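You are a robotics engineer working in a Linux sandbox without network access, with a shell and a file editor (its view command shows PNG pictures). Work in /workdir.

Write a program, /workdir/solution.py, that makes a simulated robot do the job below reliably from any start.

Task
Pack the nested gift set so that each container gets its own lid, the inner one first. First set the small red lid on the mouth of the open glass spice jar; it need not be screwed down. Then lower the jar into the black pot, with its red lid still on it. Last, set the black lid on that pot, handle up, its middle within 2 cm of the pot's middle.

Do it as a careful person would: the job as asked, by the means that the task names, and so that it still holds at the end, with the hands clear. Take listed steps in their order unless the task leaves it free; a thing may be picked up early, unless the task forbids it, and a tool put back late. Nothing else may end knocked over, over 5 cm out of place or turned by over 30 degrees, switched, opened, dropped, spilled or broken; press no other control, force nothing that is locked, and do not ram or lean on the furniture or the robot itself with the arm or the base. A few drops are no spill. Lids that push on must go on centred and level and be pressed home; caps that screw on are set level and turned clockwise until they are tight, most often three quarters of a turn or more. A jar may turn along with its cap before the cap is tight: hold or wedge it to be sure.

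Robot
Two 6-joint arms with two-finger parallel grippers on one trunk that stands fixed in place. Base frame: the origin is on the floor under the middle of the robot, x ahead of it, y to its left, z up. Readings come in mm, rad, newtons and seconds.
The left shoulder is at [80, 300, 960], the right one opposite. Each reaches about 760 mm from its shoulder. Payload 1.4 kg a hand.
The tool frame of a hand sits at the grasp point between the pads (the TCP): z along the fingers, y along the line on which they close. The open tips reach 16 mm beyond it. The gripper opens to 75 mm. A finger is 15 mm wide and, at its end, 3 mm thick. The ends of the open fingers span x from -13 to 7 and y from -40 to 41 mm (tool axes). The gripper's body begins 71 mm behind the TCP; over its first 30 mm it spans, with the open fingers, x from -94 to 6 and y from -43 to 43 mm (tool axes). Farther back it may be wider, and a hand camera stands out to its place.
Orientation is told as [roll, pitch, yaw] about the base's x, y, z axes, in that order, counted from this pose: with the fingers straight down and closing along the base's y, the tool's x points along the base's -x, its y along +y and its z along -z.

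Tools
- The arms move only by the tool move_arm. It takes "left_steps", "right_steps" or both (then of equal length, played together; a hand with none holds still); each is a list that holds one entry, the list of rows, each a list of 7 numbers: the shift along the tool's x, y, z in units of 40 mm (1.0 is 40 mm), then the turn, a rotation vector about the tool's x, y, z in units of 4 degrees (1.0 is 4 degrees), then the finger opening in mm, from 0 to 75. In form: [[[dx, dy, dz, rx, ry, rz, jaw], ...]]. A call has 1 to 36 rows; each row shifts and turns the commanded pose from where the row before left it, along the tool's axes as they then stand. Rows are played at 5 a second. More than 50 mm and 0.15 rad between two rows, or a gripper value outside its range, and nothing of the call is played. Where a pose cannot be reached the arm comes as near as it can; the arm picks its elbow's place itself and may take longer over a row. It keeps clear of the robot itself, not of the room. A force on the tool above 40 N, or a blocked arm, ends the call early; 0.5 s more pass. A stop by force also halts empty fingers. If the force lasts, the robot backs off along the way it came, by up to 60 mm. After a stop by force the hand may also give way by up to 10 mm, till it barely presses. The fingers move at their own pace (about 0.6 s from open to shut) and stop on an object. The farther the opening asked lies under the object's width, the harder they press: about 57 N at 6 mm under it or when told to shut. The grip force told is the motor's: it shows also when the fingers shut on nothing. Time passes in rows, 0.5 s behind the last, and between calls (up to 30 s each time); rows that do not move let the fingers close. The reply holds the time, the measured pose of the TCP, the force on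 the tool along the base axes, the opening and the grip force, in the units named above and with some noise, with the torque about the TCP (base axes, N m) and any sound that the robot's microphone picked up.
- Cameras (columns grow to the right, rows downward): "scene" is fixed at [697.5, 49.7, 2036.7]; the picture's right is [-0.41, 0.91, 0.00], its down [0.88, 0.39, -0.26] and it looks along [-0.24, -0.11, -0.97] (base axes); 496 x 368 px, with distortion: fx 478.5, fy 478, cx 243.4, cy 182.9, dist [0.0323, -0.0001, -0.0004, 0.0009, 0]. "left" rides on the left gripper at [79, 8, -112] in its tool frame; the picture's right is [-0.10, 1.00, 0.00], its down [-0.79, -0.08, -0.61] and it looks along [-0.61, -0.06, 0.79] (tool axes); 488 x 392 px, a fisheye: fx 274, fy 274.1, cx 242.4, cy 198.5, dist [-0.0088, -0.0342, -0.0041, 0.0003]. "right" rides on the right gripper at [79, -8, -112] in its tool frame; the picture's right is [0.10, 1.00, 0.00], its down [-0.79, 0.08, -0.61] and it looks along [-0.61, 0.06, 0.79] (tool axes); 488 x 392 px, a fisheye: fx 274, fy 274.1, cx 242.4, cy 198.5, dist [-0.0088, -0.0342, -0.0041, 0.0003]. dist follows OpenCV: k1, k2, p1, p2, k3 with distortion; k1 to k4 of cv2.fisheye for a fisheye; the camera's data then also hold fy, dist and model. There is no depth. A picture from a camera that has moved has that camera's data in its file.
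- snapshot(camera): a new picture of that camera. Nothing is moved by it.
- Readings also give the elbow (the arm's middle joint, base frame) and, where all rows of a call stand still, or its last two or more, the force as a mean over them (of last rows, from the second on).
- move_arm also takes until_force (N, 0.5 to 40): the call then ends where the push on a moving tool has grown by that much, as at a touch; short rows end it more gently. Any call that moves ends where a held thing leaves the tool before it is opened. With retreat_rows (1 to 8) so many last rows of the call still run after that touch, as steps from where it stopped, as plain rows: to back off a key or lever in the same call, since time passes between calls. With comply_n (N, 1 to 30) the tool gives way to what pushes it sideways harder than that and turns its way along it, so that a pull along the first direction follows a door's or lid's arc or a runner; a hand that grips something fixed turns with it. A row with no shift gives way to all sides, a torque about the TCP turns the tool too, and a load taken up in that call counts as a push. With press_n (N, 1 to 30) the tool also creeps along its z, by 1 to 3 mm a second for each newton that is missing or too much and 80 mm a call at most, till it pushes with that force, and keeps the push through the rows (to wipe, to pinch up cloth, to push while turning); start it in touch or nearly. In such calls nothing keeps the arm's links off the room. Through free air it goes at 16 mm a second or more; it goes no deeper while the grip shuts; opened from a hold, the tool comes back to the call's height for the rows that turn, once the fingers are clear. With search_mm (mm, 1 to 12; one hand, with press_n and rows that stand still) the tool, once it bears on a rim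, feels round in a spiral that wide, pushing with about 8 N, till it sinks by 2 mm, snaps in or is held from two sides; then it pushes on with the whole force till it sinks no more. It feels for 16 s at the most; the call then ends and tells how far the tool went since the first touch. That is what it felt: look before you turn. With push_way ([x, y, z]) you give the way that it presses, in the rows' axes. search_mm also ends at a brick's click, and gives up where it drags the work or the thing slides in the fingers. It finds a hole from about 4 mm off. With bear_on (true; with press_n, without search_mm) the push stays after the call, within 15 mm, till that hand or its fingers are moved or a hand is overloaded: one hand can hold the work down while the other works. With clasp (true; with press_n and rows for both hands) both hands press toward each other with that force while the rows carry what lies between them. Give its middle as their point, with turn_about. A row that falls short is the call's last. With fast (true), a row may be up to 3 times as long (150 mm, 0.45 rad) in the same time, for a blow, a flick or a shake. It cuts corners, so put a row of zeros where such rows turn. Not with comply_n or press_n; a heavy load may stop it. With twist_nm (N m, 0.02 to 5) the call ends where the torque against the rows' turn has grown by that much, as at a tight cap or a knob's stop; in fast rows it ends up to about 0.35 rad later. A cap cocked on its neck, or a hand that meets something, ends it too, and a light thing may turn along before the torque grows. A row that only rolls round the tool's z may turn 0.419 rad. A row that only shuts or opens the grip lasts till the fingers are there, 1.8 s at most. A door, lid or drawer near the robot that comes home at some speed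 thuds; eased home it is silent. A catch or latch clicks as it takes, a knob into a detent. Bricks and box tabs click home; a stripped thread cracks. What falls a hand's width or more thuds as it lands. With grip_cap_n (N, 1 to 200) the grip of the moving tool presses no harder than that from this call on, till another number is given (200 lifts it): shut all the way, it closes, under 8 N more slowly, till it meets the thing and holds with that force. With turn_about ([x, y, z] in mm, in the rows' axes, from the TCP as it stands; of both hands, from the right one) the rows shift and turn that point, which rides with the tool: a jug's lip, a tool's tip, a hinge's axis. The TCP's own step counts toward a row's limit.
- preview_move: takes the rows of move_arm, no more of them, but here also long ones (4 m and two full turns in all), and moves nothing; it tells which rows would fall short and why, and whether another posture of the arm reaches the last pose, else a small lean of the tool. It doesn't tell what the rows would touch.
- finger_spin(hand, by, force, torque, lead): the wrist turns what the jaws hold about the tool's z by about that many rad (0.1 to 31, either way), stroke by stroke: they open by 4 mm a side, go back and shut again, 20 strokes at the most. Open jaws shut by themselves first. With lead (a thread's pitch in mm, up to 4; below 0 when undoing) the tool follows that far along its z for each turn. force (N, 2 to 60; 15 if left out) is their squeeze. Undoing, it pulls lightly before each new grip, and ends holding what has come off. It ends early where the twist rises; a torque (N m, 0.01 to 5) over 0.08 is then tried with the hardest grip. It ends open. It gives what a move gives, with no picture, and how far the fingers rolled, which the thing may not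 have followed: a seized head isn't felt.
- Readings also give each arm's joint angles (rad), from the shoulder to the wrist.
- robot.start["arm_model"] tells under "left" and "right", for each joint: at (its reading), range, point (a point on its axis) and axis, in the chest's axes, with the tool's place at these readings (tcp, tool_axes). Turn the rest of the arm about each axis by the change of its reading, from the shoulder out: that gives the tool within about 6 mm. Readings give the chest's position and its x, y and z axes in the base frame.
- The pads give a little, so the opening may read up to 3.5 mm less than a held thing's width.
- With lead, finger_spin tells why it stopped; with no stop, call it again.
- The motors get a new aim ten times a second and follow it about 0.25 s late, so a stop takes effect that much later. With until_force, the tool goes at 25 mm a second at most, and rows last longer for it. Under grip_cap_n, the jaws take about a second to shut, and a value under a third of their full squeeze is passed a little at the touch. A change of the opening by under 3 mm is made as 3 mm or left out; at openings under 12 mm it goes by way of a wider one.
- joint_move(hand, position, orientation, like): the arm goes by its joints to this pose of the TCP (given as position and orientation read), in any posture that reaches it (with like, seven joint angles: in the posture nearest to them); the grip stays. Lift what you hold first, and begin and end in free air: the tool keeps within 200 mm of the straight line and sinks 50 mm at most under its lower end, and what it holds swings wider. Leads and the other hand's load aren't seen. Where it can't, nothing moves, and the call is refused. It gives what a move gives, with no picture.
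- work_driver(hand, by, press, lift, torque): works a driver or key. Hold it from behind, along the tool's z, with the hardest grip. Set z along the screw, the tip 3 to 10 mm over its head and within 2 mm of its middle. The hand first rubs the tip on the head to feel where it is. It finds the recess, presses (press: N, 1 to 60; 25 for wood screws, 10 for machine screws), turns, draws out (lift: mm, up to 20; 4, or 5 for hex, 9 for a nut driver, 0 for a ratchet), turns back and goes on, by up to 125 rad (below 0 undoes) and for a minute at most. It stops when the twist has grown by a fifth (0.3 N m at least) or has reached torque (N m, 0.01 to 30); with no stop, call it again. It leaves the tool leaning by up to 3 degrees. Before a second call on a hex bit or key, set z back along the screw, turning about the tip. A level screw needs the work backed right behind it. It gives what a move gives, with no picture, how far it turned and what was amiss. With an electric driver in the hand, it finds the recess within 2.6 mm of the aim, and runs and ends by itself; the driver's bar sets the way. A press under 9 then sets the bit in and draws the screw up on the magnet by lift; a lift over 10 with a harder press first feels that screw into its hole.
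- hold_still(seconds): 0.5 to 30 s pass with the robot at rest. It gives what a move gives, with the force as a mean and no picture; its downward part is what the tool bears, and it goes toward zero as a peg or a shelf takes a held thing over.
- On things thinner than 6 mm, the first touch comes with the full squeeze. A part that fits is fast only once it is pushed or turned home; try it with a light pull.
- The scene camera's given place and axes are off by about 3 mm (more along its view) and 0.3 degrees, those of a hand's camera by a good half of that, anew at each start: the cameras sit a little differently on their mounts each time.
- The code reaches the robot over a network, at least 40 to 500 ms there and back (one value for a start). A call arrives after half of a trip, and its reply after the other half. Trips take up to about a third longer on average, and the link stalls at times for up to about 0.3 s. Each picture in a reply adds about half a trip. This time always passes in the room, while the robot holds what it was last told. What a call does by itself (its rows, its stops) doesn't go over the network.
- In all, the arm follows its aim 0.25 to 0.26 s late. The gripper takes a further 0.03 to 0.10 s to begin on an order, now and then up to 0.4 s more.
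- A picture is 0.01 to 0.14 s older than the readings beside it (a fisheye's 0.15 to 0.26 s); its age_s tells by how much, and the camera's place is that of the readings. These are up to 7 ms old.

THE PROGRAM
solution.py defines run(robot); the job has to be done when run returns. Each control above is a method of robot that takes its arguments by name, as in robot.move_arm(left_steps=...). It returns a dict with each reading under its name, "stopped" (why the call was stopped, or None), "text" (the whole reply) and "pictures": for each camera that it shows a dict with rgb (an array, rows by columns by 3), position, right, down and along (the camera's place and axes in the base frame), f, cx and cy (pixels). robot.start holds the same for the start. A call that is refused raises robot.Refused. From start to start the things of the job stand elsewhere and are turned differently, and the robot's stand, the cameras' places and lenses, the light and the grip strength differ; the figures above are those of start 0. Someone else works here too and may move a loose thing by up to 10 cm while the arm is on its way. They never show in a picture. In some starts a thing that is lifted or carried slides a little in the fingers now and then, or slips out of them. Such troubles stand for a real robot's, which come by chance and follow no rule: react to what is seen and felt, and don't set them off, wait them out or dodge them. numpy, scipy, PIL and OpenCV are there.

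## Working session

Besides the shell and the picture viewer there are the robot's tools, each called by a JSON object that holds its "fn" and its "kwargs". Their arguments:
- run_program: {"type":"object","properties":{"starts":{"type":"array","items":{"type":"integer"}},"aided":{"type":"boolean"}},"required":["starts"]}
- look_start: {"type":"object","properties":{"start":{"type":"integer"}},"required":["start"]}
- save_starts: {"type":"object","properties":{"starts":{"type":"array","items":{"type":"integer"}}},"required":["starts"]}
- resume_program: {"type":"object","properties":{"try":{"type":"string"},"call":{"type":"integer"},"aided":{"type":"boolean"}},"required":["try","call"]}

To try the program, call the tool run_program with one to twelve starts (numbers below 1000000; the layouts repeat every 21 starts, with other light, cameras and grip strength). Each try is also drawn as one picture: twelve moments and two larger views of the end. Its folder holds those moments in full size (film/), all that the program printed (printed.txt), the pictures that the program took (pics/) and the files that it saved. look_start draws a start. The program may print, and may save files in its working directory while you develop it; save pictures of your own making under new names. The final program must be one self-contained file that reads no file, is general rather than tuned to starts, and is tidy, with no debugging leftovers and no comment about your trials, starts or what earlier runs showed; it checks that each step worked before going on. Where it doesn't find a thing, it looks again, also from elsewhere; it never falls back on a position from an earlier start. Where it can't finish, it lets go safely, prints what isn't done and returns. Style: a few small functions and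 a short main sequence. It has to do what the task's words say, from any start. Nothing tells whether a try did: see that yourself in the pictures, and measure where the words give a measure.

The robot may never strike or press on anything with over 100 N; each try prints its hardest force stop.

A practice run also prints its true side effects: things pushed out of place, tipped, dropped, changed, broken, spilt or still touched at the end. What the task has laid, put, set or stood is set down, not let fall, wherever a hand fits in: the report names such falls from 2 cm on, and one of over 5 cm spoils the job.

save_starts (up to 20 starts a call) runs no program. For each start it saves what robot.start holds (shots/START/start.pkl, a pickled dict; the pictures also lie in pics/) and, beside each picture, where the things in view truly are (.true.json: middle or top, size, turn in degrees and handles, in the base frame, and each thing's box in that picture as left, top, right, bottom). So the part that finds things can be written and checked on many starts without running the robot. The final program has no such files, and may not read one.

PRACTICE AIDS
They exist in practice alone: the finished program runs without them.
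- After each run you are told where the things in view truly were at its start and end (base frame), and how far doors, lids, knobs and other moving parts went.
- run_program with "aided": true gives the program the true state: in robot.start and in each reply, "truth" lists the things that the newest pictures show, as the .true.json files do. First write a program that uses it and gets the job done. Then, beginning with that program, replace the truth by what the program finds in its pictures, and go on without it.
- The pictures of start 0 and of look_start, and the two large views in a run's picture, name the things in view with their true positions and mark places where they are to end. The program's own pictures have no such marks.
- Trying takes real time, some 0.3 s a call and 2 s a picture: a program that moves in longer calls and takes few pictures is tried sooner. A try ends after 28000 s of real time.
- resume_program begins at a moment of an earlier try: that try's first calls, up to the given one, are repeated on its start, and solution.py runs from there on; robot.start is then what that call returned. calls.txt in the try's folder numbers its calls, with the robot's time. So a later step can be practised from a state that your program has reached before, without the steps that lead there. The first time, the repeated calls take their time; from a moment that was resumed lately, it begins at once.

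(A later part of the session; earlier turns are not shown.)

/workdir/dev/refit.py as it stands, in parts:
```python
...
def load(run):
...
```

```bash
cd /workdir; cat dev/lg.py; cat dev/rec.py; python dev/lg.py 036_start215 left 305 410
```

```text
import pickle,sys,numpy as np
np.set_printoptions(precision=1,suppress=True,linewidth=200)
L,F=pickle.load(open(f'runs/{sys.argv[1]}/log.pkl','rb')); side=sys.argv[2]
for a,b in zip(sys.argv[3::2],sys.argv[4::2]):
  for i in range(int(a),int(b)+1):
    tag,r=L[i]
    if tag=='snap': print(i,'snap',list(r['pictures']),[(t['name'],t['centre'],t['tilt']) for t in r.get('truth',[]) if 'tilt' in t]); continue
    print(i,round(r['clock'],1),np.array(r[side+'_position']),np.degrees(r[side+'_orientation']),np.array(r[side+'_contact_force']),r[side+'_gripper_width'],r[side+'_gripper_force'],r['stopped'] or '',[l for l in r['text'].split('\n') if 'sound' in l.lower() or 'hear' in l.lower()] or '')


import pickle, traceback, time
LOG, NOTES, TRUTH = [], [], {}
np.set_printoptions(precision=1, suppress=True, linewidth=200)
class _N(dict):
    def __missing__(self, k): return "lid"
TN = _N({RED_LID: "lid", JAR: "paprika jar", POT: "black pot", BLACK_LID: "black pot lid"})
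class Recorder:
    def __init__(self, robot):
        self._r = robot; self.start = robot.start; self.Refused = robot.Refused
        TRUTH.update({t["name"]: t for t in robot.start.get("truth", [])})
        if len(robot.start.get("pictures", {})) < 3:
            self.start = {**robot.start, "pictures": {c: robot.snapshot(camera=c)["pictures"][c] for c in ("scene", "left", "right")}}
        LOG.append(("start", self.start))
    def __getattr__(self, name):
        f = getattr(self._r, name)
        def call(**kw):
            rep = f(**kw)
            LOG.append(("snap" if name == "snapshot" else name, rep))
            TRUTH.update({t["name"]: dict(t, _call=len(LOG) - 1) for t in rep.get("truth", [])})
            for s in ("left", "right"):
                if name == "move_arm" and s + "_steps" in kw and kw[s + "_steps"][0][-1][6] == 0 and rep[s + "_gripper_force"] < 2: note("RELAXED", s, rep[s + "_gripper_width"], rep[s + "_gripper_force"])
            if rep.get("stopped") or "out of reach" in rep.get("text", ""): note("STOP", rep["stopped"], rep["text"][:300].replace("\n", " | "))
            return rep
        return call
def note(*a):
    NOTES.append(f"[{len(LOG)-1}] " + " ".join(f"{x:.2f}" if isinstance(x, float) else str(x) for x in a))
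def tplace(thing):
    t = TRUTH.get(TN[thing])
    return None if t is None else np.array(t["centre"])
def wrap(owner, name, after=None, before=None):
    f = owner[name] if isinstance(owner, dict) else getattr(owner, name)
    def g(*a, **k):
        if before: before(*a, **k)
        r = f(*a, **k)
        if after: after(r, *a, **k)
        return r
    g.__name__ = name
    owner.__setitem__(name, g) if isinstance(owner, dict) else setattr(owner, name, g)
G = globals(); FITS = []
def _fit(r, views, thing, place, axes=np.eye(3), **k):
    t = tplace(thing) if TRUTH.get(TN[thing], {}).get('_call', -9) >= len(LOG) - 3 else None
    FITS.append((len(LOG) - 1, thing.name, [(v.call, v.p, v.R) for v in views], place, axes, k, r, TRUTH.get(TN[thing])))
    note("  fit", thing.name, len(views), r[0], "moved", r[0] - place, "lean", np.degrees(r[1][:2, 2]), "q", r[2], *(["| err", r[0] + r[1][:, 2] * {RED_LID: 9, JAR: 50, POT: 69, BLACK_LID: 35}.get(thing, 0) - t, "tilt", TRUTH[TN[thing]]["tilt"]] if t is not None else []))
wrap(G, "fit", _fit)
wrap(View, "__init__", lambda r, v, pic: setattr(v, "call", len(LOG) - 1))
_lk = {}
def _like(r, view, thing, spots): _lk.setdefault(thing, []).append(r)
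wrap(G, "likeness", _like)
def _find(r, cell, views, thing, spots, needed, **k):
    s = np.array(_lk.pop(thing)); t = s.sum(0); i = t.argmax(); far = np.linalg.norm(spots - spots[i], axis=1) > 45
    note("  find", thing.name, r, (s[:, i] * 100).astype(int), "next", float(t[far].max()) if far.any() else 0)
wrap(Cell, "find", _find, lambda *a, **k: _lk.clear())
def _reg0(h, view, scene): h._p0 = h.pose(); h._b0 = h.bias
wrap(Hand, "register", lambda r, h, v, s: note("  look", h.side, "MISS" if h.bias is h._b0 else "", h.pose()[0] - h._p0[0], np.degrees(turn_between(h._p0[1], h.pose()[1]))), _reg0)
def _st(tag):
    return lambda r, h, p, *a, **k: note(" ", tag, h.side, np.array(p), np.array(a[:2]), "miss", h.pose()[0] - p, np.degrees(turn_between(h.aimed_axes, h.pose()[1])), "tilt", float(np.degrees(np.arccos(-h.aimed_axes[2, 2]))), "lag", h.lag * 1000, "" if r is None else float(r))
wrap(Hand, "settle", _st("settle")); wrap(Hand, "sink", _st("sink"))
wrap(Hand, "grip", lambda r, h, j, *a: note("  grip", h.side, float(j), "->", h.width))
wrap(G, "measure_hold", lambda r, h, *a: note("  hold", h._h0.offset, "->", h.hold.offset, float(h._h0.tilt), "->", float(h.hold.tilt), "w", h.width), lambda h, *a: setattr(h, "_h0", h.hold))
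wrap(G, "choose_aim", lambda r, c, h, th, *a, **k: note("  aim", th.name, np.array(r), "bearing", float(h.bearing(c.places[th])), a, TRUTH.get(TN[th], {}).get("yaw")))
for _n in ("fetch_jar", "raise_jar", "cap_jar", "draw_pot", "return_pot", "pack_jar", "cover_pot", "next_step"):
    wrap(G, _n, before=lambda *a, _n=_n: note("==", _n))
wrap(G, "let_go", before=lambda c, h: h.jaw == 0 and note("== let_go", h.side))
wrap(Trouble, "__init__", before=lambda s, *a: note("TROUBLE", *a))
_run = run
def run(robot):
    t0 = time.process_time()
    try:
        _run(Recorder(robot))
    except Exception:
        note(traceback.format_exc()); raise
    finally:
        note("cpu", time.process_time() - t0)
        pickle.dump((LOG, FITS), open("log.pkl", "wb"))
        open("notes.txt", "w").write("\n".join(NOTES) + "\n")
305 384.5 [666.5 265.  994.5] [  7.9 -55.6 -20.6] [ 6.2 -0.1  1.1] 75.2 0.1  
306 385.5 [667.5 264.8 990.6] [  8.  -55.9 -20.7] [ 6.1 -0.7  2. ] 75.2 0.0  
307 386.9 [667.5 264.8 990.8] [  8.  -55.9 -20.9] [5.1 0.2 0.7] 11.6 57.3  
308 snap ['scene'] [('lid', [515.0, -18.0, 1017.0], 0), ('paprika jar', [515.0, -18.0, 970.0], 0), ('black pot', [498.0, -27.0, 983.0], 0), ('black pot lid', [668.0, 269.0, 949.0], 0), ('serving platter', [800.0, 655.0, 928.0], 0), ('brown sauce bottle', [1100.0, 366.0, 1020.0], 0)]
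309 snap ['left'] [('lid', [515.0, -18.0, 1017.0], 0), ('paprika jar', [515.0, -18.0, 970.0], 0), ('black pot', [498.0, -27.0, 983.0], 0), ('black pot lid', [668.0, 269.0, 949.0], 0), ('serving platter', [800.0, 655.0, 928.0], 0), ('brown sauce bottle', [1100.0, 366.0, 1020.0], 0)]
310 snap ['right'] [('lid', [515.0, -18.0, 1017.0], 0), ('paprika jar', [515.0, -18.0, 970.0], 0), ('black pot', [498.0, -27.0, 983.0], 0), ('black pot lid', [668.0, 269.0, 949.0], 0), ('serving platter', [800.0, 655.0, 928.0], 0), ('brown sauce bottle', [1100.0, 366.0, 1020.0], 0)]
311 392.1 [667.7 265.5 992.9] [  8.4 -56.4 -21.3] [ 5.  0. -4.] 11.6 56.9  
312 393.1 [666.4 265.1 995.9] [  8.2 -55.9 -21.1] [-7.5  0.1 -7. ] 11.6 57.1  
313 394.2 [ 667.6  265.6 1006.6] [  8.5 -56.4 -21.3] [-7.3 -0.8 -6.4] 11.6 56.7  
314 snap ['scene'] [('lid', [515.0, -18.0, 1017.0], 0), ('paprika jar', [515.0, -18.0, 970.0], 0), ('black pot', [498.0, -27.0, 983.0], 0), ('black pot lid', [668.0, 269.0, 963.0], 0), ('serving platter', [800.0, 655.0, 928.0], 0), ('brown sauce bottle', [1100.0, 366.0, 1020.0], 0)]
315 snap ['left'] [('lid', [515.0, -18.0, 1017.0], 0), ('paprika jar', [515.0, -18.0, 970.0], 0), ('black pot', [498.0, -27.0, 983.0], 0), ('black pot lid', [668.0, 269.0, 964.0], 0), ('serving platter', [800.0, 655.0, 928.0], 0), ('brown sauce bottle', [1100.0, 366.0, 1020.0], 0)]
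316 snap ['right'] [('lid', [515.0, -18.0, 1017.0], 0), ('paprika jar', [515.0, -18.0, 970.0], 0), ('black pot', [498.0, -27.0, 983.0], 0), ('black pot lid', [668.0, 269.0, 964.0], 0), ('serving platter', [800.0, 655.0, 928.0], 0), ('brown sauce bottle', [1100.0, 366.0, 1020.0], 0)]
317 401.8 [ 658.4  266.5 1109.8] [  7.2 -58.9 -10.7] [-0.3  0.3 -1.7] 11.6 57.0 stopped in row 18 (left hand): the arm was blocked; the commanded pose is now the measured one 
318 snap ['left'] [('lid', [515.0, -18.0, 1017.0], 0), ('paprika jar', [515.0, -18.0, 970.0], 0), ('black pot', [498.0, -27.0, 983.0], 0), ('black pot lid', [660.0, 270.0, 1065.0], 2), ('serving platter', [800.0, 655.0, 928.0], 0)]
319 406.2 [ 663.9  267.1 1179.6] [ 12.6 -71.  -15.5] [ -8.9   1.1 -12.7] 11.6 57.4  
320 407.3 [ 661.6  266.5 1173.8] [ 11.5 -70.1 -14.5] [15.5 -1.1  4.1] 11.6 57.0  
321 408.3 [ 660.5  265.7 1170.4] [ 11.4 -69.5 -14.3] [-4.7  0.5 -9. ] 11.6 56.8  
322 409.4 [ 658.3  266.  1171.2] [ 11.2 -69.1 -14.2] [ 5.5  0.7 -3.9] 11.6 56.6  
323 410.4 [ 656.7  266.1 1173.9] [ 10.9 -69.  -13.9] [-0.5  1.  -5.2] 11.6 56.8  
324 411.6 [ 656.6  266.  1173.7] [ 10.7 -68.8 -13.7] [-12.5   2.4 -13.7] 11.6 56.6  
325 412.6 [ 661.1  266.  1178.4] [ 11.2 -69.9 -14.2] [-8.6  0.7 -9.9] 11.6 56.9  
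326 413.7 [ 664.5  265.9 1172.9] [ 10.9 -69.6 -13.5] [7.3 0.3 2.2] 11.6 56.7  
327 414.7 [ 665.3  265.6 1170.7] [ 10.8 -69.4 -13.4] [-2.6  0.1 -5.4] 11.6 57.1  
328 415.8 [ 665.7  265.7 1169.8] [ 10.7 -69.4 -13.4] [ 2.4 -0.2 -0.4] 11.6 56.9  
329 419.7 [ 682.8  262.4 1012.7] [  8.1 -54.8 -20.5] [ 3.2 -0.5 -4.2] 11.6 57.3  
330 420.8 [ 674.4  264.1 1016.3] [  7.9 -54.6 -20.3] [12.4 -1.9 -1.1] 11.6 57.5  
331 421.8 [ 671.4  265.  1021.1] [  8.2 -55.2 -20.5] [13.1 -1.1  0. ] 11.6 57.4  
332 422.9 [ 670.7  265.1 1022.1] [  8.2 -55.2 -20.5] [10.3 -1.4 -0.9] 11.6 56.9  
333 424.0 [ 670.5  265.7 1020.1] [  8.1 -55.3 -20.8] [17.3 -1.7  0.2] 11.6 56.6  
334 425.2 [ 669.7  265.5 1018.7] [  8.1 -55.3 -20.9] [ 8.8 -0.7 -2.1] 11.6 56.4  
335 426.3 [ 670.6  265.8 1018.2] [  8.2 -55.5 -20.9] [ 8.9 -1.1 -2.1] 11.6 57.6  
336 427.3 [ 669.7  266.  1013.1] [  8.  -55.2 -20.8] [ 9.  -0.5 -2. ] 11.6 56.5  
337 428.4 [ 669.9  265.9 1011.5] [  8.  -55.3 -20.8] [ 9.5 -0.6 -2.3] 11.6 57.3  
338 429.4 [ 670.   265.7 1009.9] [  8.  -55.3 -20.8] [ 8.6  0.3 -2.8] 11.6 57.2  
339 430.5 [ 670.   265.8 1008. ] [  8.1 -55.3 -20.9] [ 6.5 -1.2 -3. ] 11.6 56.9  
340 431.5 [ 670.5  265.4 1007.7] [  8.2 -55.5 -21. ] [ 8.2 -0.3 -2. ] 11.6 56.6  
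341 432.6 [ 669.9  266.  1004.2] [  8.1 -55.3 -20.9] [ 8.7 -0.4 -3.6] 11.6 57.0  
342 433.6 [ 669.8  265.3 1004.1] [  8.1 -55.4 -21. ] [13.7 -0.7 -1.8] 11.6 56.9  
343 434.6 [ 670.2  265.7 1001.9] [  8.1 -55.4 -20.9] [ 9.4 -0.8 -2.4] 11.6 56.4  
344 435.8 [670.  264.3 999.8] [  8.3 -55.4 -21. ] [15.4 -0.3 -2.6] 11.6 56.8  
345 436.8 [669.8 265.8 998. ] [  8.3 -55.4 -20.9] [ 9.1  0.4 -2.5] 11.6 57.7  
346 437.8 [670.1 266.  996.5] [  8.2 -55.3 -20.9] [ 9.6 -0.1 -2.5] 11.6 56.5  
347 438.9 [670.  265.5 994.8] [  8.3 -55.4 -20.9] [12.4 -1.1 -1.8] 11.6 57.2  
348 440.0 [670.5 265.6 994.4] [  8.4 -55.5 -21. ] [ 5.7 -0.2 -3.7] 11.6 57.0  
349 441.1 [671.9 266.5 993.5] [  8.4 -56.  -21. ] [ 2.1 -0.3 -3.8] 11.6 56.9  
350 442.2 [671.  265.4 993.4] [  8.5 -56.3 -21.3] [10.2  0.1 -1.4] 11.6 57.0  
351 443.2 [670.5 265.2 992.9] [  8.5 -56.3 -21.3] [-0.8  0.6 -6.3] 11.6 57.3  
352 444.2 [670.5 265.3 993.3] [  8.5 -56.4 -21.3] [ 8.7  0.4 -2.4] 11.6 57.0  
353 445.3 [670.3 265.5 992.8] [  8.5 -56.3 -21.2] [ 5.1 -0.8 -4. ] 11.6 57.3  
354 446.3 [670.3 265.2 992.7] [  8.5 -56.3 -21.2] [ 4.3  0.8 -3.3] 11.6 56.9  
355 447.4 [670.2 266.  992.2] [  8.4 -56.1 -21.1] [-0.6 -0.6 -4.4] 11.6 57.2  
356 448.4 [669.9 264.5 992.1] [  8.4 -56.1 -21.2] [ 4.9 -1.  -1.5] 11.6 57.1  
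357 451.5 [669.  265.5 989.8] [  8.  -55.5 -20.9] [-7.8  0.1 -4. ] 11.6 56.7  
358 452.8 [669.1 265.8 990.1] [  8.  -55.6 -20.8] [-1.5  0.1 -1.2] 35.6 0.0  
359 454.9 [ 630.7  272.3 1005.1] [  7.4 -54.5 -20.1] [ 6.6 -1.5  2.4] 35.6 0.0  
360 457.3 [ 641.7  271.6 1176.1] [ 15.1 -66.2 -27.2] [-2.4 -0.3 -1.9] 74.8 0.0  
361 460.6 [ 312.   298.5 1171.6] [  7.4 -48.8 -15.2] [-1.7 -1.4 -2.5] 74.8 0.1  
362 461.6 [ 312.   298.5 1171.6] [  7.4 -48.8 -15.3] [-0.8 -1.6  1. ] 74.8 0.1  
363 snap ['scene'] [('lid', [515.0, -18.0, 1017.0], 0), ('paprika jar', [515.0, -18.0, 970.0], 0), ('black pot', [498.0, -27.0, 983.0], 0), ('black pot lid', [669.0, 268.0, 949.0], 0)]
364 snap ['left'] [('lid', [515.0, -18.0, 1017.0], 0), ('paprika jar', [515.0, -18.0, 970.0], 0), ('black pot', [498.0, -27.0, 983.0], 0), ('black pot lid', [669.0, 268.0, 949.0], 0)]
365 snap ['right'] [('lid', [515.0, -18.0, 1017.0], 0), ('paprika jar', [515.0, -18.0, 970.0], 0), ('black pot', [498.0, -27.0, 983.0], 0), ('black pot lid', [669.0, 268.0, 949.0], 0)]
366 468.1 [ 309.7  300.3 1168.9] [  7.3 -48.1 -15.1] [-0.8 -1.6 -3.5] 74.8 0.0  
367 471.1 [ 586.   280.5 1176.1] [  9.9 -58.  -17. ] [-6.5  0.3 -6.6] 74.8 0.1  
368 472.7 [ 599.   277.8 1115.4] [  7.1 -48.8 -14.7] [2.8 0.6 2.7] 74.8 0.1  
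369 snap ['scene'] [('lid', [515.0, -18.0, 1017.0], 0), ('paprika jar', [515.0, -18.0, 970.0], 0), ('black pot', [498.0, -27.0, 983.0], 0), ('black pot lid', [669.0, 268.0, 949.0], 0)]
370 snap ['left'] [('lid', [515.0, -18.0, 1017.0], 0), ('paprika jar', [515.0, -18.0, 970.0], 0), ('black pot', [498.0, -27.0, 983.0], 0), ('black pot lid', [669.0, 268.0, 949.0], 0)]
371 snap ['right'] [('lid', [515.0, -18.0, 1017.0], 0), ('paprika jar', [515.0, -18.0, 970.0], 0), ('black pot', [498.0, -27.0, 983.0], 0), ('black pot lid', [669.0, 268.0, 949.0], 0)]
372 477.2 [ 649.9  270.6 1057.2] [ 10.2 -61.4 -17.7] [ 0.  -0.5  0.6] 74.8 0.0  
373 478.8 [ 688.5  264.4 1062.8] [ 11.3 -63.1 -19. ] [-11.3   0.8  -3.5] 74.8 0.1  
374 480.1 [ 681.3  263.5 1036.3] [ 10. -61. -18.] [13.1  0.2  3.3] 74.8 0.0  
375 481.2 [ 679.2  260.7 1050.1] [ 10.5 -62.3 -18.3] [11.9  0.3  3.1] 74.8 0.0  
376 482.2 [ 678.7  261.2 1060.2] [ 11.5 -63.8 -19. ] [ 6.3 -0.1  1.3] 74.8 0.0  
377 483.4 [ 679.6  262.5 1071.4] [ 12.6 -65.6 -19.9] [ 0.  -1.2 -0.3] 74.8 0.1  
378 484.7 [ 680.8  260.2 1084.8] [ 14.3 -67.9 -21.7] [ 1.8  0.3 -0.1] 74.8 0.0  
379 snap ['scene'] [('lid', [515.0, -18.0, 1017.0], 0), ('paprika jar', [515.0, -18.0, 970.0], 0), ('black pot', [498.0, -27.0, 983.0], 0), ('black pot lid', [669.0, 268.0, 949.0], 0), ('serving platter', [800.0, 655.0, 928.0], 0), ('brown sauce bottle', [1100.0, 366.0, 1020.0], 0)]
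380 snap ['left'] [('lid', [515.0, -18.0, 1017.0], 0), ('paprika jar', [515.0, -18.0, 970.0], 0), ('black pot', [498.0, -27.0, 983.0], 0), ('black pot lid', [669.0, 268.0, 949.0], 0), ('serving platter', [800.0, 655.0, 928.0], 0), ('brown sauce bottle', [1100.0, 366.0, 1020.0], 0)]
381 snap ['right'] [('lid', [515.0, -18.0, 1017.0], 0), ('paprika jar', [515.0, -18.0, 970.0], 0), ('black pot', [498.0, -27.0, 983.0], 0), ('black pot lid', [669.0, 268.0, 949.0], 0), ('serving platter', [800.0, 655.0, 928.0], 0), ('brown sauce bottle', [1100.0, 366.0, 1020.0], 0)]
382 488.2 [ 670.8  260.9 1084. ] [ 11.5 -64.6 -19.1] [-7.2  0.2 -4.4] 74.8 0.1  
383 489.3 [ 665.8  263.3 1097.4] [ 10.8 -63.8 -18.4] [-5.4  0.6 -2.5] 74.8 0.1  
384 490.4 [ 677.3  262.  1104.6] [ 11.8 -65.2 -19.3] [-9.6  0.2 -5.3] 74.8 0.1  
385 491.4 [ 680.4  263.  1091.4] [ 11.1 -63.8 -18.7] [-11.5  -0.2  -4.1] 74.8 0.1  
386 492.5 [ 681.8  261.8 1088. ] [ 11.  -63.6 -18.6] [-4.3  0.1 -0.8] 74.8 0.0  
387 493.5 [ 681.9  261.9 1088. ] [ 11.  -63.7 -18.6] [ 0.1 -1.1  2.2] 74.8 0.0  
388 494.8 [ 681.9  261.3 1087.9] [ 11.  -63.6 -18.7] [ 0.4 -0.6  1.6] 74.8 0.0  
389 495.8 [ 682.6  261.3 1086.4] [ 11.  -63.8 -18.7] [ 5.2 -0.6  4.6] 74.8 0.1  
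390 496.9 [ 682.6  261.9 1085.7] [ 11.  -63.7 -18.6] [1.7 0.5 2.4] 74.8 0.0  
391 498.0 [ 683.9  262.3 1080.2] [ 11.  -63.6 -18.5] [ 2.4 -1.   1.9] 74.8 0.1  
392 499.0 [ 683.9  262.6 1078.3] [ 11.2 -63.5 -18.7] [12.7  0.   4.6] 74.8 0.1  
393 500.1 [ 683.1  261.9 1077.8] [ 11.7 -63.8 -19.2] [3.  0.4 0.6] 74.8 0.1  
394 501.1 [ 682.   261.5 1081.9] [ 11.8 -64.2 -19.3] [11.2 -1.1  4.5] 74.8 0.0  
395 502.2 [ 682.1  262.  1081.5] [ 11.7 -64.2 -19.3] [ 5.8 -1.2  1.4] 74.8 0.1  
396 503.2 [ 682.1  261.6 1081.5] [ 11.9 -64.6 -19.5] [ 6.5 -0.4  3. ] 74.8 0.2  
397 504.3 [ 682.3  262.  1080.3] [ 11.9 -64.6 -19.4] [ 6.7 -0.7  1.9] 74.8 0.0  
398 505.3 [ 682.3  262.  1080.3] [ 11.9 -64.6 -19.4] [6.2 0.1 2.8] 74.8 0.0  
399 506.4 [ 682.7  261.2 1078.5] [ 12.1 -64.9 -19.7] [2.8 0.3 0.7] 74.8 0.1  
400 507.4 [ 682.6  261.8 1078.5] [ 12.1 -64.9 -19.6] [ 7.5 -0.7  2. ] 74.8 0.0  
401 508.4 [ 683.   262.1 1078.9] [ 12.4 -65.2 -19.8] [8.1 0.  1.8] 74.8 0.1  
402 509.5 [ 683.3  261.3 1079.5] [ 12.3 -65.6 -20.1] [10.5 -0.5  3.2] 74.8 0.1  
403 510.6 [ 683.   261.8 1079.1] [ 12.3 -65.5 -20. ] [4.8 0.2 0.3] 74.8 0.1  
404 511.6 [ 683.5  261.8 1079.9] [ 12.5 -65.9 -20.2] [ 7.5 -1.1  1.7] 74.8 0.1  
405 512.7 [ 683.5  261.8 1079.9] [ 12.5 -65.9 -20.2] [ 6.8 -0.3  1.5] 74.8 0.1  
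406 513.7 [ 683.4  261.8 1079.9] [ 12.5 -65.9 -20.2] [ 6.2 -0.2  2.2] 74.8 0.0  
407 515.4 [ 683.4  261.7 1079.9] [ 12.5 -65.9 -20.2] [4.7 0.  1.5] 74.8 0.1  
408 516.5 [ 683.4  261.9 1079.8] [ 12.5 -65.9 -20.2] [ 4.5 -0.5  1.7] 74.8 0.0  
409 519.0 [ 673.6  261.7 1185.7] [ 17.1 -73.  -24.3] [ 9.9 -1.   6.9] 74.8 0.1  
410 522.8 [ 310.1  408.3 1166.2] [ 14.1 -49.  -29.9] [3.1 2.  3.5] 74.8 0.1  
```

```bash
cd /workdir; ls runs/036_start215 runs/036_start215/film; cat > dev/jt.py <<'E'
import pickle,sys,numpy as np
np.set_printoptions(precision=3,suppress=True,linewidth=200)
L,F=pickle.load(open(f'runs/{sys.argv[1]}/log.pkl','rb')); side=sys.argv[2]
for a,b in zip(sys.argv[3::2],sys.argv[4::2]):
  for i in range(int(a),int(b)+1):
    tag,r=L[i]
    if tag=='snap': continue
    print(i,round(r['clock'],1),np.round(r[side+'_position']),np.array(r[side+'_joint angles']),np.round(r[side+'_elbow']),[l for l in r['text'].split('\n')[:2] if 'clock' not in l])
E
python dev/jt.py 036_start215 left 286 330 360 410; python -c "
import pickle
L,F=pickle.load(open('runs/036_start215/log.pkl','rb'))
print(L[0][1]['arm_model']['left']); print(L[317][1]['text']); print(L[375][1]['text'])"
```

```text
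runs/036_start215:
calls.txt
film
film.png
log.pkl
notes.txt
pics
printed.txt
solution.py

runs/036_start215/film:
00_0s.png
01_38s.png
02_105s.png
03_168s.png
04_309s.png
05_416s.png
06_511s.png
07_576s.png
08_661s.png
09_736s.png
10_821s.png
11_850s.png
287 362.9 [ 305.  300. 1176.] [-0.012 -0.302  0.     1.34   1.4    1.506 -0.176] [   2.  299. 1212.] ['left_position: [304.6, 299.7, 1176.4]']
288 365.9 [ 582.  288. 1151.] [-0.002  0.541  0.     0.646  1.054  1.431 -0.222] [ 216.  300. 1186.] ['left_position: [582.2, 287.5, 1150.8]']
289 367.4 [ 586.  288. 1084.] [ 0.009  0.644  0.     0.663  1.115  1.463 -0.23 ] [ 238.  299. 1171.] ['left_position: [585.5, 287.6, 1084.0]']
293 372.1 [ 632.  277. 1028.] [ 0.014  0.51   0.     1.258  0.412  1.426 -0.201] [ 209.  298. 1190.] ['left_position: [632.3, 277.0, 1028.3]']
294 373.7 [ 669.  267. 1027.] [ 0.031  0.658  0.     1.054  0.436  1.435 -0.192] [ 241.  294. 1169.] ['left_position: [669.3, 266.9, 1026.7]']
295 374.8 [ 669.  266. 1027.] [ 0.031  0.658  0.     1.054  0.435  1.435 -0.192] [ 241.  294. 1169.] ['left_position: [669.4, 266.5, 1026.9]']
296 375.8 [ 670.  266. 1025.] [ 0.031  0.661  0.     1.054  0.435  1.433 -0.192] [ 242.  294. 1168.] ['left_position: [669.6, 266.3, 1024.9]']
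300 379.1 [ 666.  265. 1008.] [ 0.033  0.663  0.     1.1    0.417  1.433 -0.188] [ 242.  294. 1168.] ['left_position: [665.8, 264.8, 1008.1]']
301 380.2 [ 666.  265. 1008.] [ 0.033  0.663  0.     1.1    0.414  1.433 -0.188] [ 242.  294. 1168.] ['left_position: [666.5, 265.0, 1008.4]']
302 381.3 [ 667.  265. 1001.] [ 0.035  0.663  0.     1.129  0.38   1.44  -0.183] [ 242.  293. 1168.] ['left_position: [667.0, 264.6, 1001.2]']
303 382.4 [ 668.  265. 1002.] [ 0.035  0.663  0.     1.131  0.374  1.44  -0.183] [ 242.  294. 1168.] ['left_position: [668.0, 265.0, 1002.0]']
304 383.4 [668. 264. 999.] [ 0.035  0.663  0.     1.14   0.367  1.44  -0.183] [ 242.  293. 1168.] ['left_position: [668.0, 264.3, 999.0]']
305 384.5 [666. 265. 994.] [ 0.035  0.66   0.     1.164  0.347  1.44  -0.183] [ 242.  294. 1169.] ['left_position: [666.5, 265.0, 994.5]']
306 385.5 [668. 265. 991.] [ 0.035  0.66   0.     1.183  0.323  1.44  -0.183] [ 242.  294. 1169.] ['left_position: [667.5, 264.8, 990.6]']
307 386.9 [668. 265. 991.] [ 0.035  0.658  0.     1.183  0.323  1.436 -0.185] [ 242.  294. 1169.] ['left_position: [667.5, 264.8, 990.8]']
311 392.1 [668. 266. 993.] [ 0.033  0.653  0.     1.189  0.314  1.436 -0.187] [ 240.  294. 1170.] ['left_position: [667.7, 265.5, 992.9]']
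312 393.1 [666. 265. 996.] [ 0.033  0.653  0.     1.173  0.339  1.436 -0.187] [ 240.  294. 1170.] ['left_position: [666.4, 265.1, 995.9]']
313 394.2 [ 668.  266. 1007.] [ 0.033  0.653  0.     1.138  0.367  1.436 -0.187] [ 240.  294. 1170.] ['left_position: [667.6, 265.6, 1006.6]']
317 401.8 [ 658.  266. 1110.] [ 0.066  0.682  0.     0.696  0.73   1.593 -0.063] [ 246.  288. 1165.] ['left_position: [658.4, 266.5, 1109.8]']
319 406.2 [ 664.  267. 1180.] [ 0.066  0.597  0.     0.721  0.574  1.597 -0.066] [ 228.  289. 1178.] ['left_position: [663.9, 267.1, 1179.6]']
320 407.3 [ 662.  266. 1174.] [ 0.068  0.59   0.     0.744  0.578  1.599 -0.063] [ 227.  289. 1179.] ['left_position: [661.6, 266.5, 1173.8]']
321 408.3 [ 660.  266. 1170.] [ 0.07   0.585  0.     0.756  0.579  1.599 -0.063] [ 225.  288. 1180.] ['left_position: [660.5, 265.7, 1170.4]']
322 409.4 [ 658.  266. 1171.] [ 0.07   0.585  0.     0.75   0.595  1.599 -0.063] [ 225.  289. 1180.] ['left_position: [658.3, 266.0, 1171.2]']
323 410.4 [ 657.  266. 1174.] [ 0.07   0.585  0.     0.733  0.613  1.599 -0.061] [ 225.  289. 1180.] ['left_position: [656.7, 266.1, 1173.9]']
324 411.6 [ 657.  266. 1174.] [ 0.07   0.59   0.     0.723  0.621  1.599 -0.061] [ 226.  288. 1179.] ['left_position: [656.6, 266.0, 1173.7]']
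325 412.6 [ 661.  266. 1178.] [ 0.068  0.607  0.     0.689  0.616  1.599 -0.061] [ 230.  288. 1177.] ['left_position: [661.1, 266.0, 1178.4]']
326 413.7 [ 664.  266. 1173.] [ 0.07   0.623  0.     0.684  0.613  1.606 -0.058] [ 234.  288. 1174.] ['left_position: [664.5, 265.9, 1172.9]']
327 414.7 [ 665.  266. 1171.] [ 0.07   0.625  0.     0.688  0.611  1.606 -0.058] [ 234.  288. 1174.] ['left_position: [665.3, 265.6, 1170.7]']
328 415.8 [ 666.  266. 1170.] [ 0.07   0.627  0.     0.686  0.611  1.606 -0.058] [ 234.  288. 1174.] ['left_position: [665.7, 265.7, 1169.8]']
329 419.7 [ 683.  262. 1013.] [ 0.042  0.763  0.     0.909  0.511  1.454 -0.182] [ 262.  292. 1151.] ['left_position: [682.8, 262.4, 1012.7]']
330 420.8 [ 674.  264. 1016.] [ 0.038  0.721  0.     0.962  0.504  1.45  -0.182] [ 254.  292. 1158.] ['left_position: [674.4, 264.1, 1016.3]']
360 457.3 [ 642.  272. 1176.] [ 0.017  0.565  0.     0.716  0.695  1.414 -0.182] [ 221.  297. 1183.] ['left_position: [641.7, 271.6, 1176.1]']
361 460.6 [ 312.  298. 1172.] [-0.019 -0.445  0.     1.552  1.18   1.485 -0.187] [ -34.  298. 1198.] ['left_position: [312.0, 298.5, 1171.6]']
362 461.6 [ 312.  298. 1172.] [-0.019 -0.445  0.     1.552  1.18   1.484 -0.187] [ -34.  298. 1198.] ['left_position: [312.0, 298.5, 1171.6]']
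366 468.1 [ 310.  300. 1169.] [-0.026 -0.447  0.     1.555  1.189  1.484 -0.192] [ -34.  298. 1198.] ['left_position: [309.7, 300.3, 1168.9]']
367 471.1 [ 586.  280. 1176.] [ 0.033  0.454  0.     0.761  0.908  1.52  -0.138] [ 196.  296. 1197.] ['left_position: [586.0, 280.5, 1176.1]']
368 472.7 [ 599.  278. 1115.] [ 0.04   0.597  0.     0.684  1.004  1.532 -0.141] [ 228.  293. 1178.] ['left_position: [599.0, 277.8, 1115.4]']
372 477.2 [ 650.  271. 1057.] [ 0.044  0.504  0.     1.232  0.325  1.517 -0.126] [ 208.  294. 1191.] ['left_position: [649.9, 270.6, 1057.2]']
373 478.8 [ 688.  264. 1063.] [ 0.051  0.677  0.     0.963  0.391  1.517 -0.126] [ 245.  291. 1166.] ['left_position: [688.5, 264.4, 1062.8]']
374 480.1 [ 681.  264. 1036.] [ 0.054  0.653  0.     1.08   0.335  1.517 -0.126] [ 240.  290. 1170.] ['left_position: [681.3, 263.5, 1036.3]']
375 481.2 [ 679.  261. 1050.] [ 0.059  0.63   0.     1.079  0.337  1.522 -0.12 ] [ 235.  290. 1173.] ['left_position: [679.2, 260.7, 1050.1]']
376 482.2 [ 679.  261. 1060.] [ 0.059  0.611  0.     1.089  0.318  1.525 -0.119] [ 231.  290. 1176.] ['left_position: [678.7, 261.2, 1060.2]']
377 483.4 [ 680.  262. 1071.] [ 0.058  0.595  0.     1.098  0.295  1.525 -0.119] [ 228.  290. 1179.] ['left_position: [679.6, 262.5, 1071.4]']
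378 484.7 [ 681.  260. 1085.] [ 0.059  0.578  0.     1.107  0.262  1.522 -0.119] [ 224.  290. 1181.] ['left_position: [680.8, 260.2, 1084.8]']
382 488.2 [ 671.  261. 1084.] [ 0.059  0.576  0.     1.065  0.365  1.524 -0.117] [ 223.  290. 1181.] ['left_position: [670.8, 260.9, 1084.0]']
383 489.3 [ 666.  263. 1097.] [ 0.056  0.579  0.     0.99   0.45   1.52  -0.117] [ 224.  291. 1181.] ['left_position: [665.8, 263.3, 1097.4]']
384 490.4 [ 677.  262. 1105.] [ 0.056  0.628  0.     0.904  0.463  1.52  -0.117] [ 235.  290. 1174.] ['left_position: [677.3, 262.0, 1104.6]']
385 491.4 [ 680.  263. 1091.] [ 0.054  0.653  0.     0.897  0.469  1.522 -0.119] [ 240.  290. 1170.] ['left_position: [680.4, 263.0, 1091.4]']
386 492.5 [ 682.  262. 1088.] [ 0.058  0.66   0.     0.899  0.464  1.522 -0.119] [ 241.  290. 1169.] ['left_position: [681.8, 261.8, 1088.0]']
387 493.5 [ 682.  262. 1088.] [ 0.056  0.66   0.     0.899  0.464  1.522 -0.119] [ 241.  290. 1169.] ['left_position: [681.9, 261.9, 1088.0]']
388 494.8 [ 682.  261. 1088.] [ 0.058  0.66   0.     0.899  0.464  1.522 -0.119] [ 241.  290. 1169.] ['left_position: [681.9, 261.3, 1087.9]']
389 495.8 [ 683.  261. 1086.] [ 0.058  0.66   0.     0.906  0.456  1.522 -0.117] [ 241.  290. 1169.] ['left_position: [682.6, 261.3, 1086.4]']
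390 496.9 [ 683.  262. 1086.] [ 0.056  0.66   0.     0.906  0.456  1.522 -0.119] [ 241.  290. 1169.] ['left_position: [682.6, 261.9, 1085.7]']
391 498.0 [ 684.  262. 1080.] [ 0.056  0.66   0.     0.927  0.436  1.522 -0.119] [ 242.  290. 1169.] ['left_position: [683.9, 262.3, 1080.2]']
392 499.0 [ 684.  263. 1078.] [ 0.056  0.658  0.     0.937  0.428  1.522 -0.12 ] [ 241.  290. 1169.] ['left_position: [683.9, 262.6, 1078.3]']
393 500.1 [ 683.  262. 1078.] [ 0.058  0.648  0.     0.96   0.41   1.524 -0.122] [ 239.  290. 1170.] ['left_position: [683.1, 261.9, 1077.8]']
394 501.1 [ 682.  262. 1082.] [ 0.058  0.641  0.     0.963  0.408  1.524 -0.12 ] [ 237.  290. 1172.] ['left_position: [682.0, 261.5, 1081.9]']
395 502.2 [ 682.  262. 1082.] [ 0.056  0.641  0.     0.963  0.408  1.524 -0.12 ] [ 237.  290. 1172.] ['left_position: [682.1, 262.0, 1081.5]']
396 503.2 [ 682.  262. 1082.] [ 0.058  0.634  0.     0.981  0.391  1.524 -0.12 ] [ 236.  290. 1173.] ['left_position: [682.1, 261.6, 1081.5]']
397 504.3 [ 682.  262. 1080.] [ 0.056  0.634  0.     0.984  0.386  1.524 -0.12 ] [ 236.  290. 1173.] ['left_position: [682.3, 262.0, 1080.3]']
398 505.3 [ 682.  262. 1080.] [ 0.056  0.634  0.     0.984  0.386  1.524 -0.12 ] [ 236.  290. 1173.] ['left_position: [682.3, 262.0, 1080.3]']
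399 506.4 [ 683.  261. 1078.] [ 0.058  0.628  0.     1.005  0.367  1.524 -0.12 ] [ 235.  290. 1174.] ['left_position: [682.7, 261.2, 1078.5]']
400 507.4 [ 683.  262. 1078.] [ 0.056  0.628  0.     1.005  0.367  1.524 -0.12 ] [ 235.  290. 1174.] ['left_position: [682.6, 261.8, 1078.5]']
401 508.4 [ 683.  262. 1079.] [ 0.056  0.625  0.     1.014  0.354  1.524 -0.12 ] [ 234.  290. 1174.] ['left_position: [683.0, 262.1, 1078.9]']
402 509.5 [ 683.  261. 1080.] [ 0.056  0.621  0.     1.023  0.344  1.517 -0.12 ] [ 233.  290. 1175.] ['left_position: [683.3, 261.3, 1079.5]']
403 510.6 [ 683.  262. 1079.] [ 0.056  0.62   0.     1.025  0.344  1.517 -0.12 ] [ 233.  290. 1175.] ['left_position: [683.0, 261.8, 1079.1]']
404 511.6 [ 684.  262. 1080.] [ 0.056  0.616  0.     1.033  0.332  1.517 -0.12 ] [ 232.  290. 1175.] ['left_position: [683.5, 261.8, 1079.9]']
405 512.7 [ 684.  262. 1080.] [ 0.056  0.616  0.     1.033  0.332  1.517 -0.12 ] [ 232.  290. 1175.] ['left_position: [683.5, 261.8, 1079.9]']
406 513.7 [ 683.  262. 1080.] [ 0.056  0.616  0.     1.033  0.332  1.517 -0.12 ] [ 232.  290. 1175.] ['left_position: [683.4, 261.8, 1079.9]']
407 515.4 [ 683.  262. 1080.] [ 0.056  0.616  0.     1.033  0.332  1.517 -0.12 ] [ 232.  290. 1175.] ['left_position: [683.4, 261.7, 1079.9]']
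408 516.5 [ 683.  262. 1080.] [ 0.056  0.616  0.     1.033  0.332  1.517 -0.12 ] [ 232.  290. 1175.] ['left_position: [683.4, 261.9, 1079.8]']
409 519.0 [ 674.  262. 1186.] [ 0.054  0.628  0.     0.682  0.545  1.515 -0.106] [ 235.  290. 1174.] ['left_position: [673.6, 261.7, 1185.7]']
410 522.8 [ 310.  408. 1166.] [-0.674 -0.293  0.     1.463  1.311  0.939 -0.859] [  16.  265. 1213.] ['left_position: [310.1, 408.3, 1166.2]']
{'at': [-0.00175, 0.13422, 0.0, 2.06438, 0.92939, 1.57097, -0.00489], 'range': [[-2.58309, 3.01942], [-1.53589, 2.05949], [0.0, 0.0], [0.03491, 3.05433], [-1.53589, 1.53589], [0.03491, 3.10669], [-2.05949, 2.05949]], 'point': [[60.0, 300.0, -40.9], [80.0, 300.0, 0.0], [80.0, 300.0, 0.0], [115.3, 300.1, 261.6], [348.9, 300.5, 166.2], [389.3, 300.6, 92.8], [350.3, 300.5, 56.9]], 'axis': [[0.0, 0.0, -1.0], [-0.0017, 1.0, 0.0], [0.0, 0.0, 0.0], [-0.0017, 1.0, 0.0], [-0.0017, 1.0, 0.0], [0.9999, 0.0017, 0.0134], [-0.0134, -0.0002, 0.9999]], 'slides': [False, False, False, False, False, False, False], 'tcp': [308.1, 300.7, -74.6], 'tool_axes': [[-0.9999, 0.0032, -0.0134], [0.0032, 1.0, 0.0002], [0.0134, 0.0002, -0.9999]]}
clock: 401.8
left_position: [658.4, 266.5, 1109.8]
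left_orientation: [0.126, -1.028, -0.186]
left_contact_force: [-0.3, 0.3, -1.7]
left_ft_torque: [0.0, -0.1, -0.01]
left_gripper_width: 11.6
left_gripper_force: 57.0
left_joint angles: [0.066, 0.682, 0.0, 0.696, 0.73, 1.593, -0.063]
left_elbow: [246.1, 288.0, 1165.0]
right_position: [305.4, -303.6, 1175.9]
right_orientation: [-0.077, -0.691, 0.168]
right_contact_force: [0.3, 0.3, -0.2]
right_ft_torque: [0.01, 0.01, -0.02]
right_gripper_width: 75.2
right_gripper_force: 0.1
right_joint angles: [-0.017, -0.291, 0.0, 1.332, 1.407, 1.529, -0.141]
right_elbow: [3.9, -298.8, 1213.2]
left joints allow a turn about the tool's z of: [1.92, -2.094]
chest position: [0.2, 0.2, 960.0]
chest axes: [[1.0, 0.0, -0.0002], [0.0, 1.0, 0.0], [0.0002, 0.0, 1.0]]
stops so far: 1
stopped in row 18 (left hand): the arm was blocked; the commanded pose is now the measured one
clock: 481.2
left_position: [679.2, 260.7, 1050.1]
left_orientation: [0.183, -1.088, -0.319]
left_contact_force: [11.9, 0.3, 3.1]
left_ft_torque: [0.02, 0.08, -0.1]
left_gripper_width: 74.8
left_gripper_force: 0.0
left_joint angles: [0.059, 0.63, 0.0, 1.079, 0.337, 1.522, -0.12]
left_elbow: [234.9, 290.1, 1173.2]
right_position: [305.4, -303.6, 1175.9]
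right_orientation: [-0.077, -0.691, 0.168]
right_contact_force: [0.2, -0.4, 0.0]
right_ft_torque: [-0.01, -0.02, -0.03]
right_gripper_width: 75.2
right_gripper_force: 0.0
right_joint angles: [-0.017, -0.291, 0.0, 1.332, 1.407, 1.529, -0.141]
right_elbow: [3.9, -298.8, 1213.2]
left joints allow a turn about the tool's z of: [1.92, -2.094]
chest position: [0.1, 0.2, 960.0]
chest axes: [[1.0, 0.0, 0.0], [0.0, 1.0, 0.0], [0.0, 0.0, 1.0]]
stops so far: 1
```

```bash
cd /workdir; sed -n '/\[286\]/,/\[414\]/p' runs/036_start215/notes.txt | cut -c1-220
```

```text
[286]   look left  [0.1 0.1 0.1] [-0. -0. -0.]
[286]   look right  [ 0.8 -0.   2.9] [ 0.2 -0.6 -0.2]
[286]   fit the pot 3 [498. -29. 914.] moved [ 3. -4.  0.] lean [0. 0.] q 0.85 | err [ 0. -2.  0.] tilt 0
[286]   find the pot True [74 96 80] next 1.24
[286]   fit the red lid 3 [ 514.   -18.5 1009.1] moved [-1.   1.5  5.1] lean [-0.  0.] q 1.00 | err [-1.  -0.5  1.1] tilt 0
[286]   find the red lid True [84 23 45] next 0.83
[286]   fit the black lid 3 [667.3 269.3 914. ] moved [ 2.3  4.3 -0. ] lean [-0.  0.] q 0.98 | err [-0.7 -0.7 -0. ] tilt 0
[286]   find the black lid True [98 93 69] next 0.90
[286] == cover_pot
[286]   aim the black lid [ 53.  -12.9] bearing -2.91 (53.046875, np.int64(168)) -16.00
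[292]   look left  [-0.2  0.8 -1.2] [0.3 0.8 0.5]
[292]   look right  [-0.5 -0.3 -0.1] [ 0.1 -0.  -0. ]
[292]   fit the black lid 3 [666.9 269.4 914. ] moved [-0.5  0.   0.1] lean [-0.  0.] q 0.83 | err [-1.2 -0.6  0. ] tilt 0
[296]   settle left [ 664.5  269.9 1007.8] [ 53.  -12.9] miss [-0.2  0.9  2.5] [ 0.1 -0.6 -0.1] tilt 53.05 lag [ 2.8  7.2  3.8 -3.5  2.2  3.1] 
[299]   look left  [2.7 0.4 2.3] [ 0.2  0.  -0.1]
[299]   look right  [-0.3 -0.3 -0.1] [ 0. -0. -0.]
[299]   fit the black lid 3 [667.3 269.2 914.3] moved [ 0.4 -0.2  0.3] lean [-0.  0.] q 0.77 | err [-0.7 -0.8  0.3] tilt 0
[306]   sink left [664.9 269.7 978.2] [ 53.  -12.9] miss [-0.1 -0.1  0.4] [0.  0.4 0.2] tilt 53.05 lag [  1.2 -11.9  50.  -52.2  -2.9   4.5] 0.38
[307]   grip left 0.00 -> 11.60
[310]   look left  [ 0.4 -0.5 -1.3] [0.  0.1 0.1]
[310]   look right  [-0.  -0.1 -0.2] [0. 0. 0.]
[310]   fit the black lid 3 [666.4 268.1 914.5] moved [-0.8 -1.1  0.1] lean [-0. -0.] q 0.64 | err [-1.6 -0.9  0.5] tilt 0
[313]   settle left [666.1 269.8 993.5] [ 52.5 -12.9] miss [-0.7  0.2 -0.3] [ 0.  -0.6  0.1] tilt 52.52 lag [  0.6  -6.3  14.7 -22.   -3.7   4.1] 
[316]   look left  [-0.3 -0.9 -1.3] [-0.   0.2 -0.1]
[316]   look right  [-0.  -0.1 -0.1] [0. 0. 0.]
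[316]   fit the black lid 3 [666.5 268.  929.4] moved [-0.3 -0.  10.5] lean [-0.8 -0. ] q 0.65 | err [-2.  -1.   0.4] tilt 0
[316]   hold [49.1 -0.7 39.4] -> [48.9 -0.8 39. ] 52.52 -> 52.10 w 11.60
[317] STOP stopped in row 18 (left hand): the arm was blocked; the commanded pose is now the measured one clock: 401.8 | left_position: [658.4, 266.5, 1109.8] | left_orientation: [0.126, -1.028, -0.186] | left_contact_fo
[317] TROUBLE the left arm stopped short (stopped in row 18 (left hand): the arm was blocked; the commanded pose is now the measured one)
[317] == let_go left
[318]   look left  [-0.9 -0.2 -0.3] [ 0.   0.1 -0.1]
[318]   fit the black lid 1 [ 659.8  269.1 1031.5] moved [-0.2  0.1  2. ] lean [-3.2  0.4] q 0.76 | err [-2.2 -0.7  1.4] tilt 2
[318]   hold [48.9 -0.8 39. ] -> [49.  -0.7 38.8] 52.10 -> 51.76 w 11.60
[324]   settle left [ 659.7  269.8 1149.5] [51.8 -3.3] miss [-2.6 -0.3  6.9] [-0.1 -1.8 -0.1] tilt 63.11 lag [ 0.2 16.9 -5.6 62.2  0.1  3.3] 
[328]   settle left [ 666.3  268.8 1149.5] [51.8 -3. ] miss [-0.   0.5  2.8] [-0.2 -1.2 -0. ] tilt 64.31 lag [ 2.5 35.2 -2.2 64.   4.   4.1] 
[332]   settle left [ 666.5  268.8 1009. ] [ 51.8 -12.9] miss [ 0.8 -0.4 -1.7] [0.1 0.1 0.4] tilt 51.76 lag [ -4.  -28.9  61.8  57.   -6.6  -0.9] 
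[356]   sink left [666.5 268.8 968. ] [ 51.8 -12.9] miss [ 0.2 -1.1  9.2] [-0.1 -0.7 -0.1] tilt 51.76 lag [ -1.6 -36.4  52.4 105.1   0.9  -2.7] 9.20
[358]   grip left 35.60 -> 35.60
[362] == next_step
[365]   look left  [ 0.4 -0.9  1.6] [-0.1 -0.6 -0.2]
[365]   look right  [-0.1 -0.2 -0. ] [ 0.  0. -0.]
[365]   fit the pot 3 [497.8 -29.  914. ] moved [ 2.8 -4.   0. ] lean [ 0. -0.] q 0.82 | err [-0.2 -2.   0. ] tilt 0
[365]   find the pot True [74 94 83] next 1.29
[365]   fit the black lid 3 [668.6 267.3 913.8] moved [-1.4  2.3 -0.2] lean [0. 0.] q 0.98 | err [-0.4 -0.7 -0.2] tilt 0
[365]   find the black lid True [97 90 69] next 0.92
[365]   fit the red lid 3 [ 513.9  -18.6 1009.7] moved [-1.1  1.4  5.7] lean [-0.  0.] q 1.00 | err [-1.1 -0.6  1.7] tilt 0
[365]   find the red lid True [85  3 41] next 0.64
[365]   fit the black lid 3 [668.6 267.3 913.8] moved [-1.4  2.3 -0.2] lean [0. 0.] q 0.98 | err [-0.4 -0.7 -0.2] tilt 0
[365]   find the black lid True [97 90 69] next 0.92
[365] == cover_pot
[365]   aim the black lid [52.2 -8.1] bearing -3.09 (52.1875, np.int64(171)) -13.00
[371]   look left  [-0.5  1.4  0.6] [0.2 0.2 0.3]
[371]   look right  [-0.  -0.1  0. ] [ 0. -0.  0.]
[371]   fit the black lid 3 [668.4 267.1 913.9] moved [-0.1 -0.2  0.1] lean [-0. -0.] q 0.95 | err [-0.6 -0.9 -0.1] tilt 0
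[378]   settle left [ 666.1  267.5 1007.7] [52.2 -8.1] miss [14.9 -2.7 62.5] [ -0.6 -12.6   0. ] tilt 52.19 lag [   1.4 -115.5  120.  -120.    -0.1    3.9] 
[381]   look left  [-0.4  0.1 -1.8] [-0.   0.2 -0.1]
[381]   look right  [-0.  -0.1 -0. ] [ 0. -0. -0.]
[381]   fit the black lid 3 [669.  266.9 914. ] moved [ 0.5 -0.3  0.2] lean [-0.  0.] q 0.80 | err [-0.1 -1.1  0. ] tilt 0
[405]   sink left [666.6 267.2 977.9] [52.2 -8.1] miss [16.1 -0.7 85.8] [ -0.7 -10.3  -0.2] tilt 52.19 lag [  -2.1  -82.  -120.   120.    -2.9    1.3] 85.81
[405] TROUBLE the fingers don't get round the black lid
[411] == next_step
[414]   look left  [ 1.1 -0.6  0.6] [-0.1 -0.4 -0.2]
```

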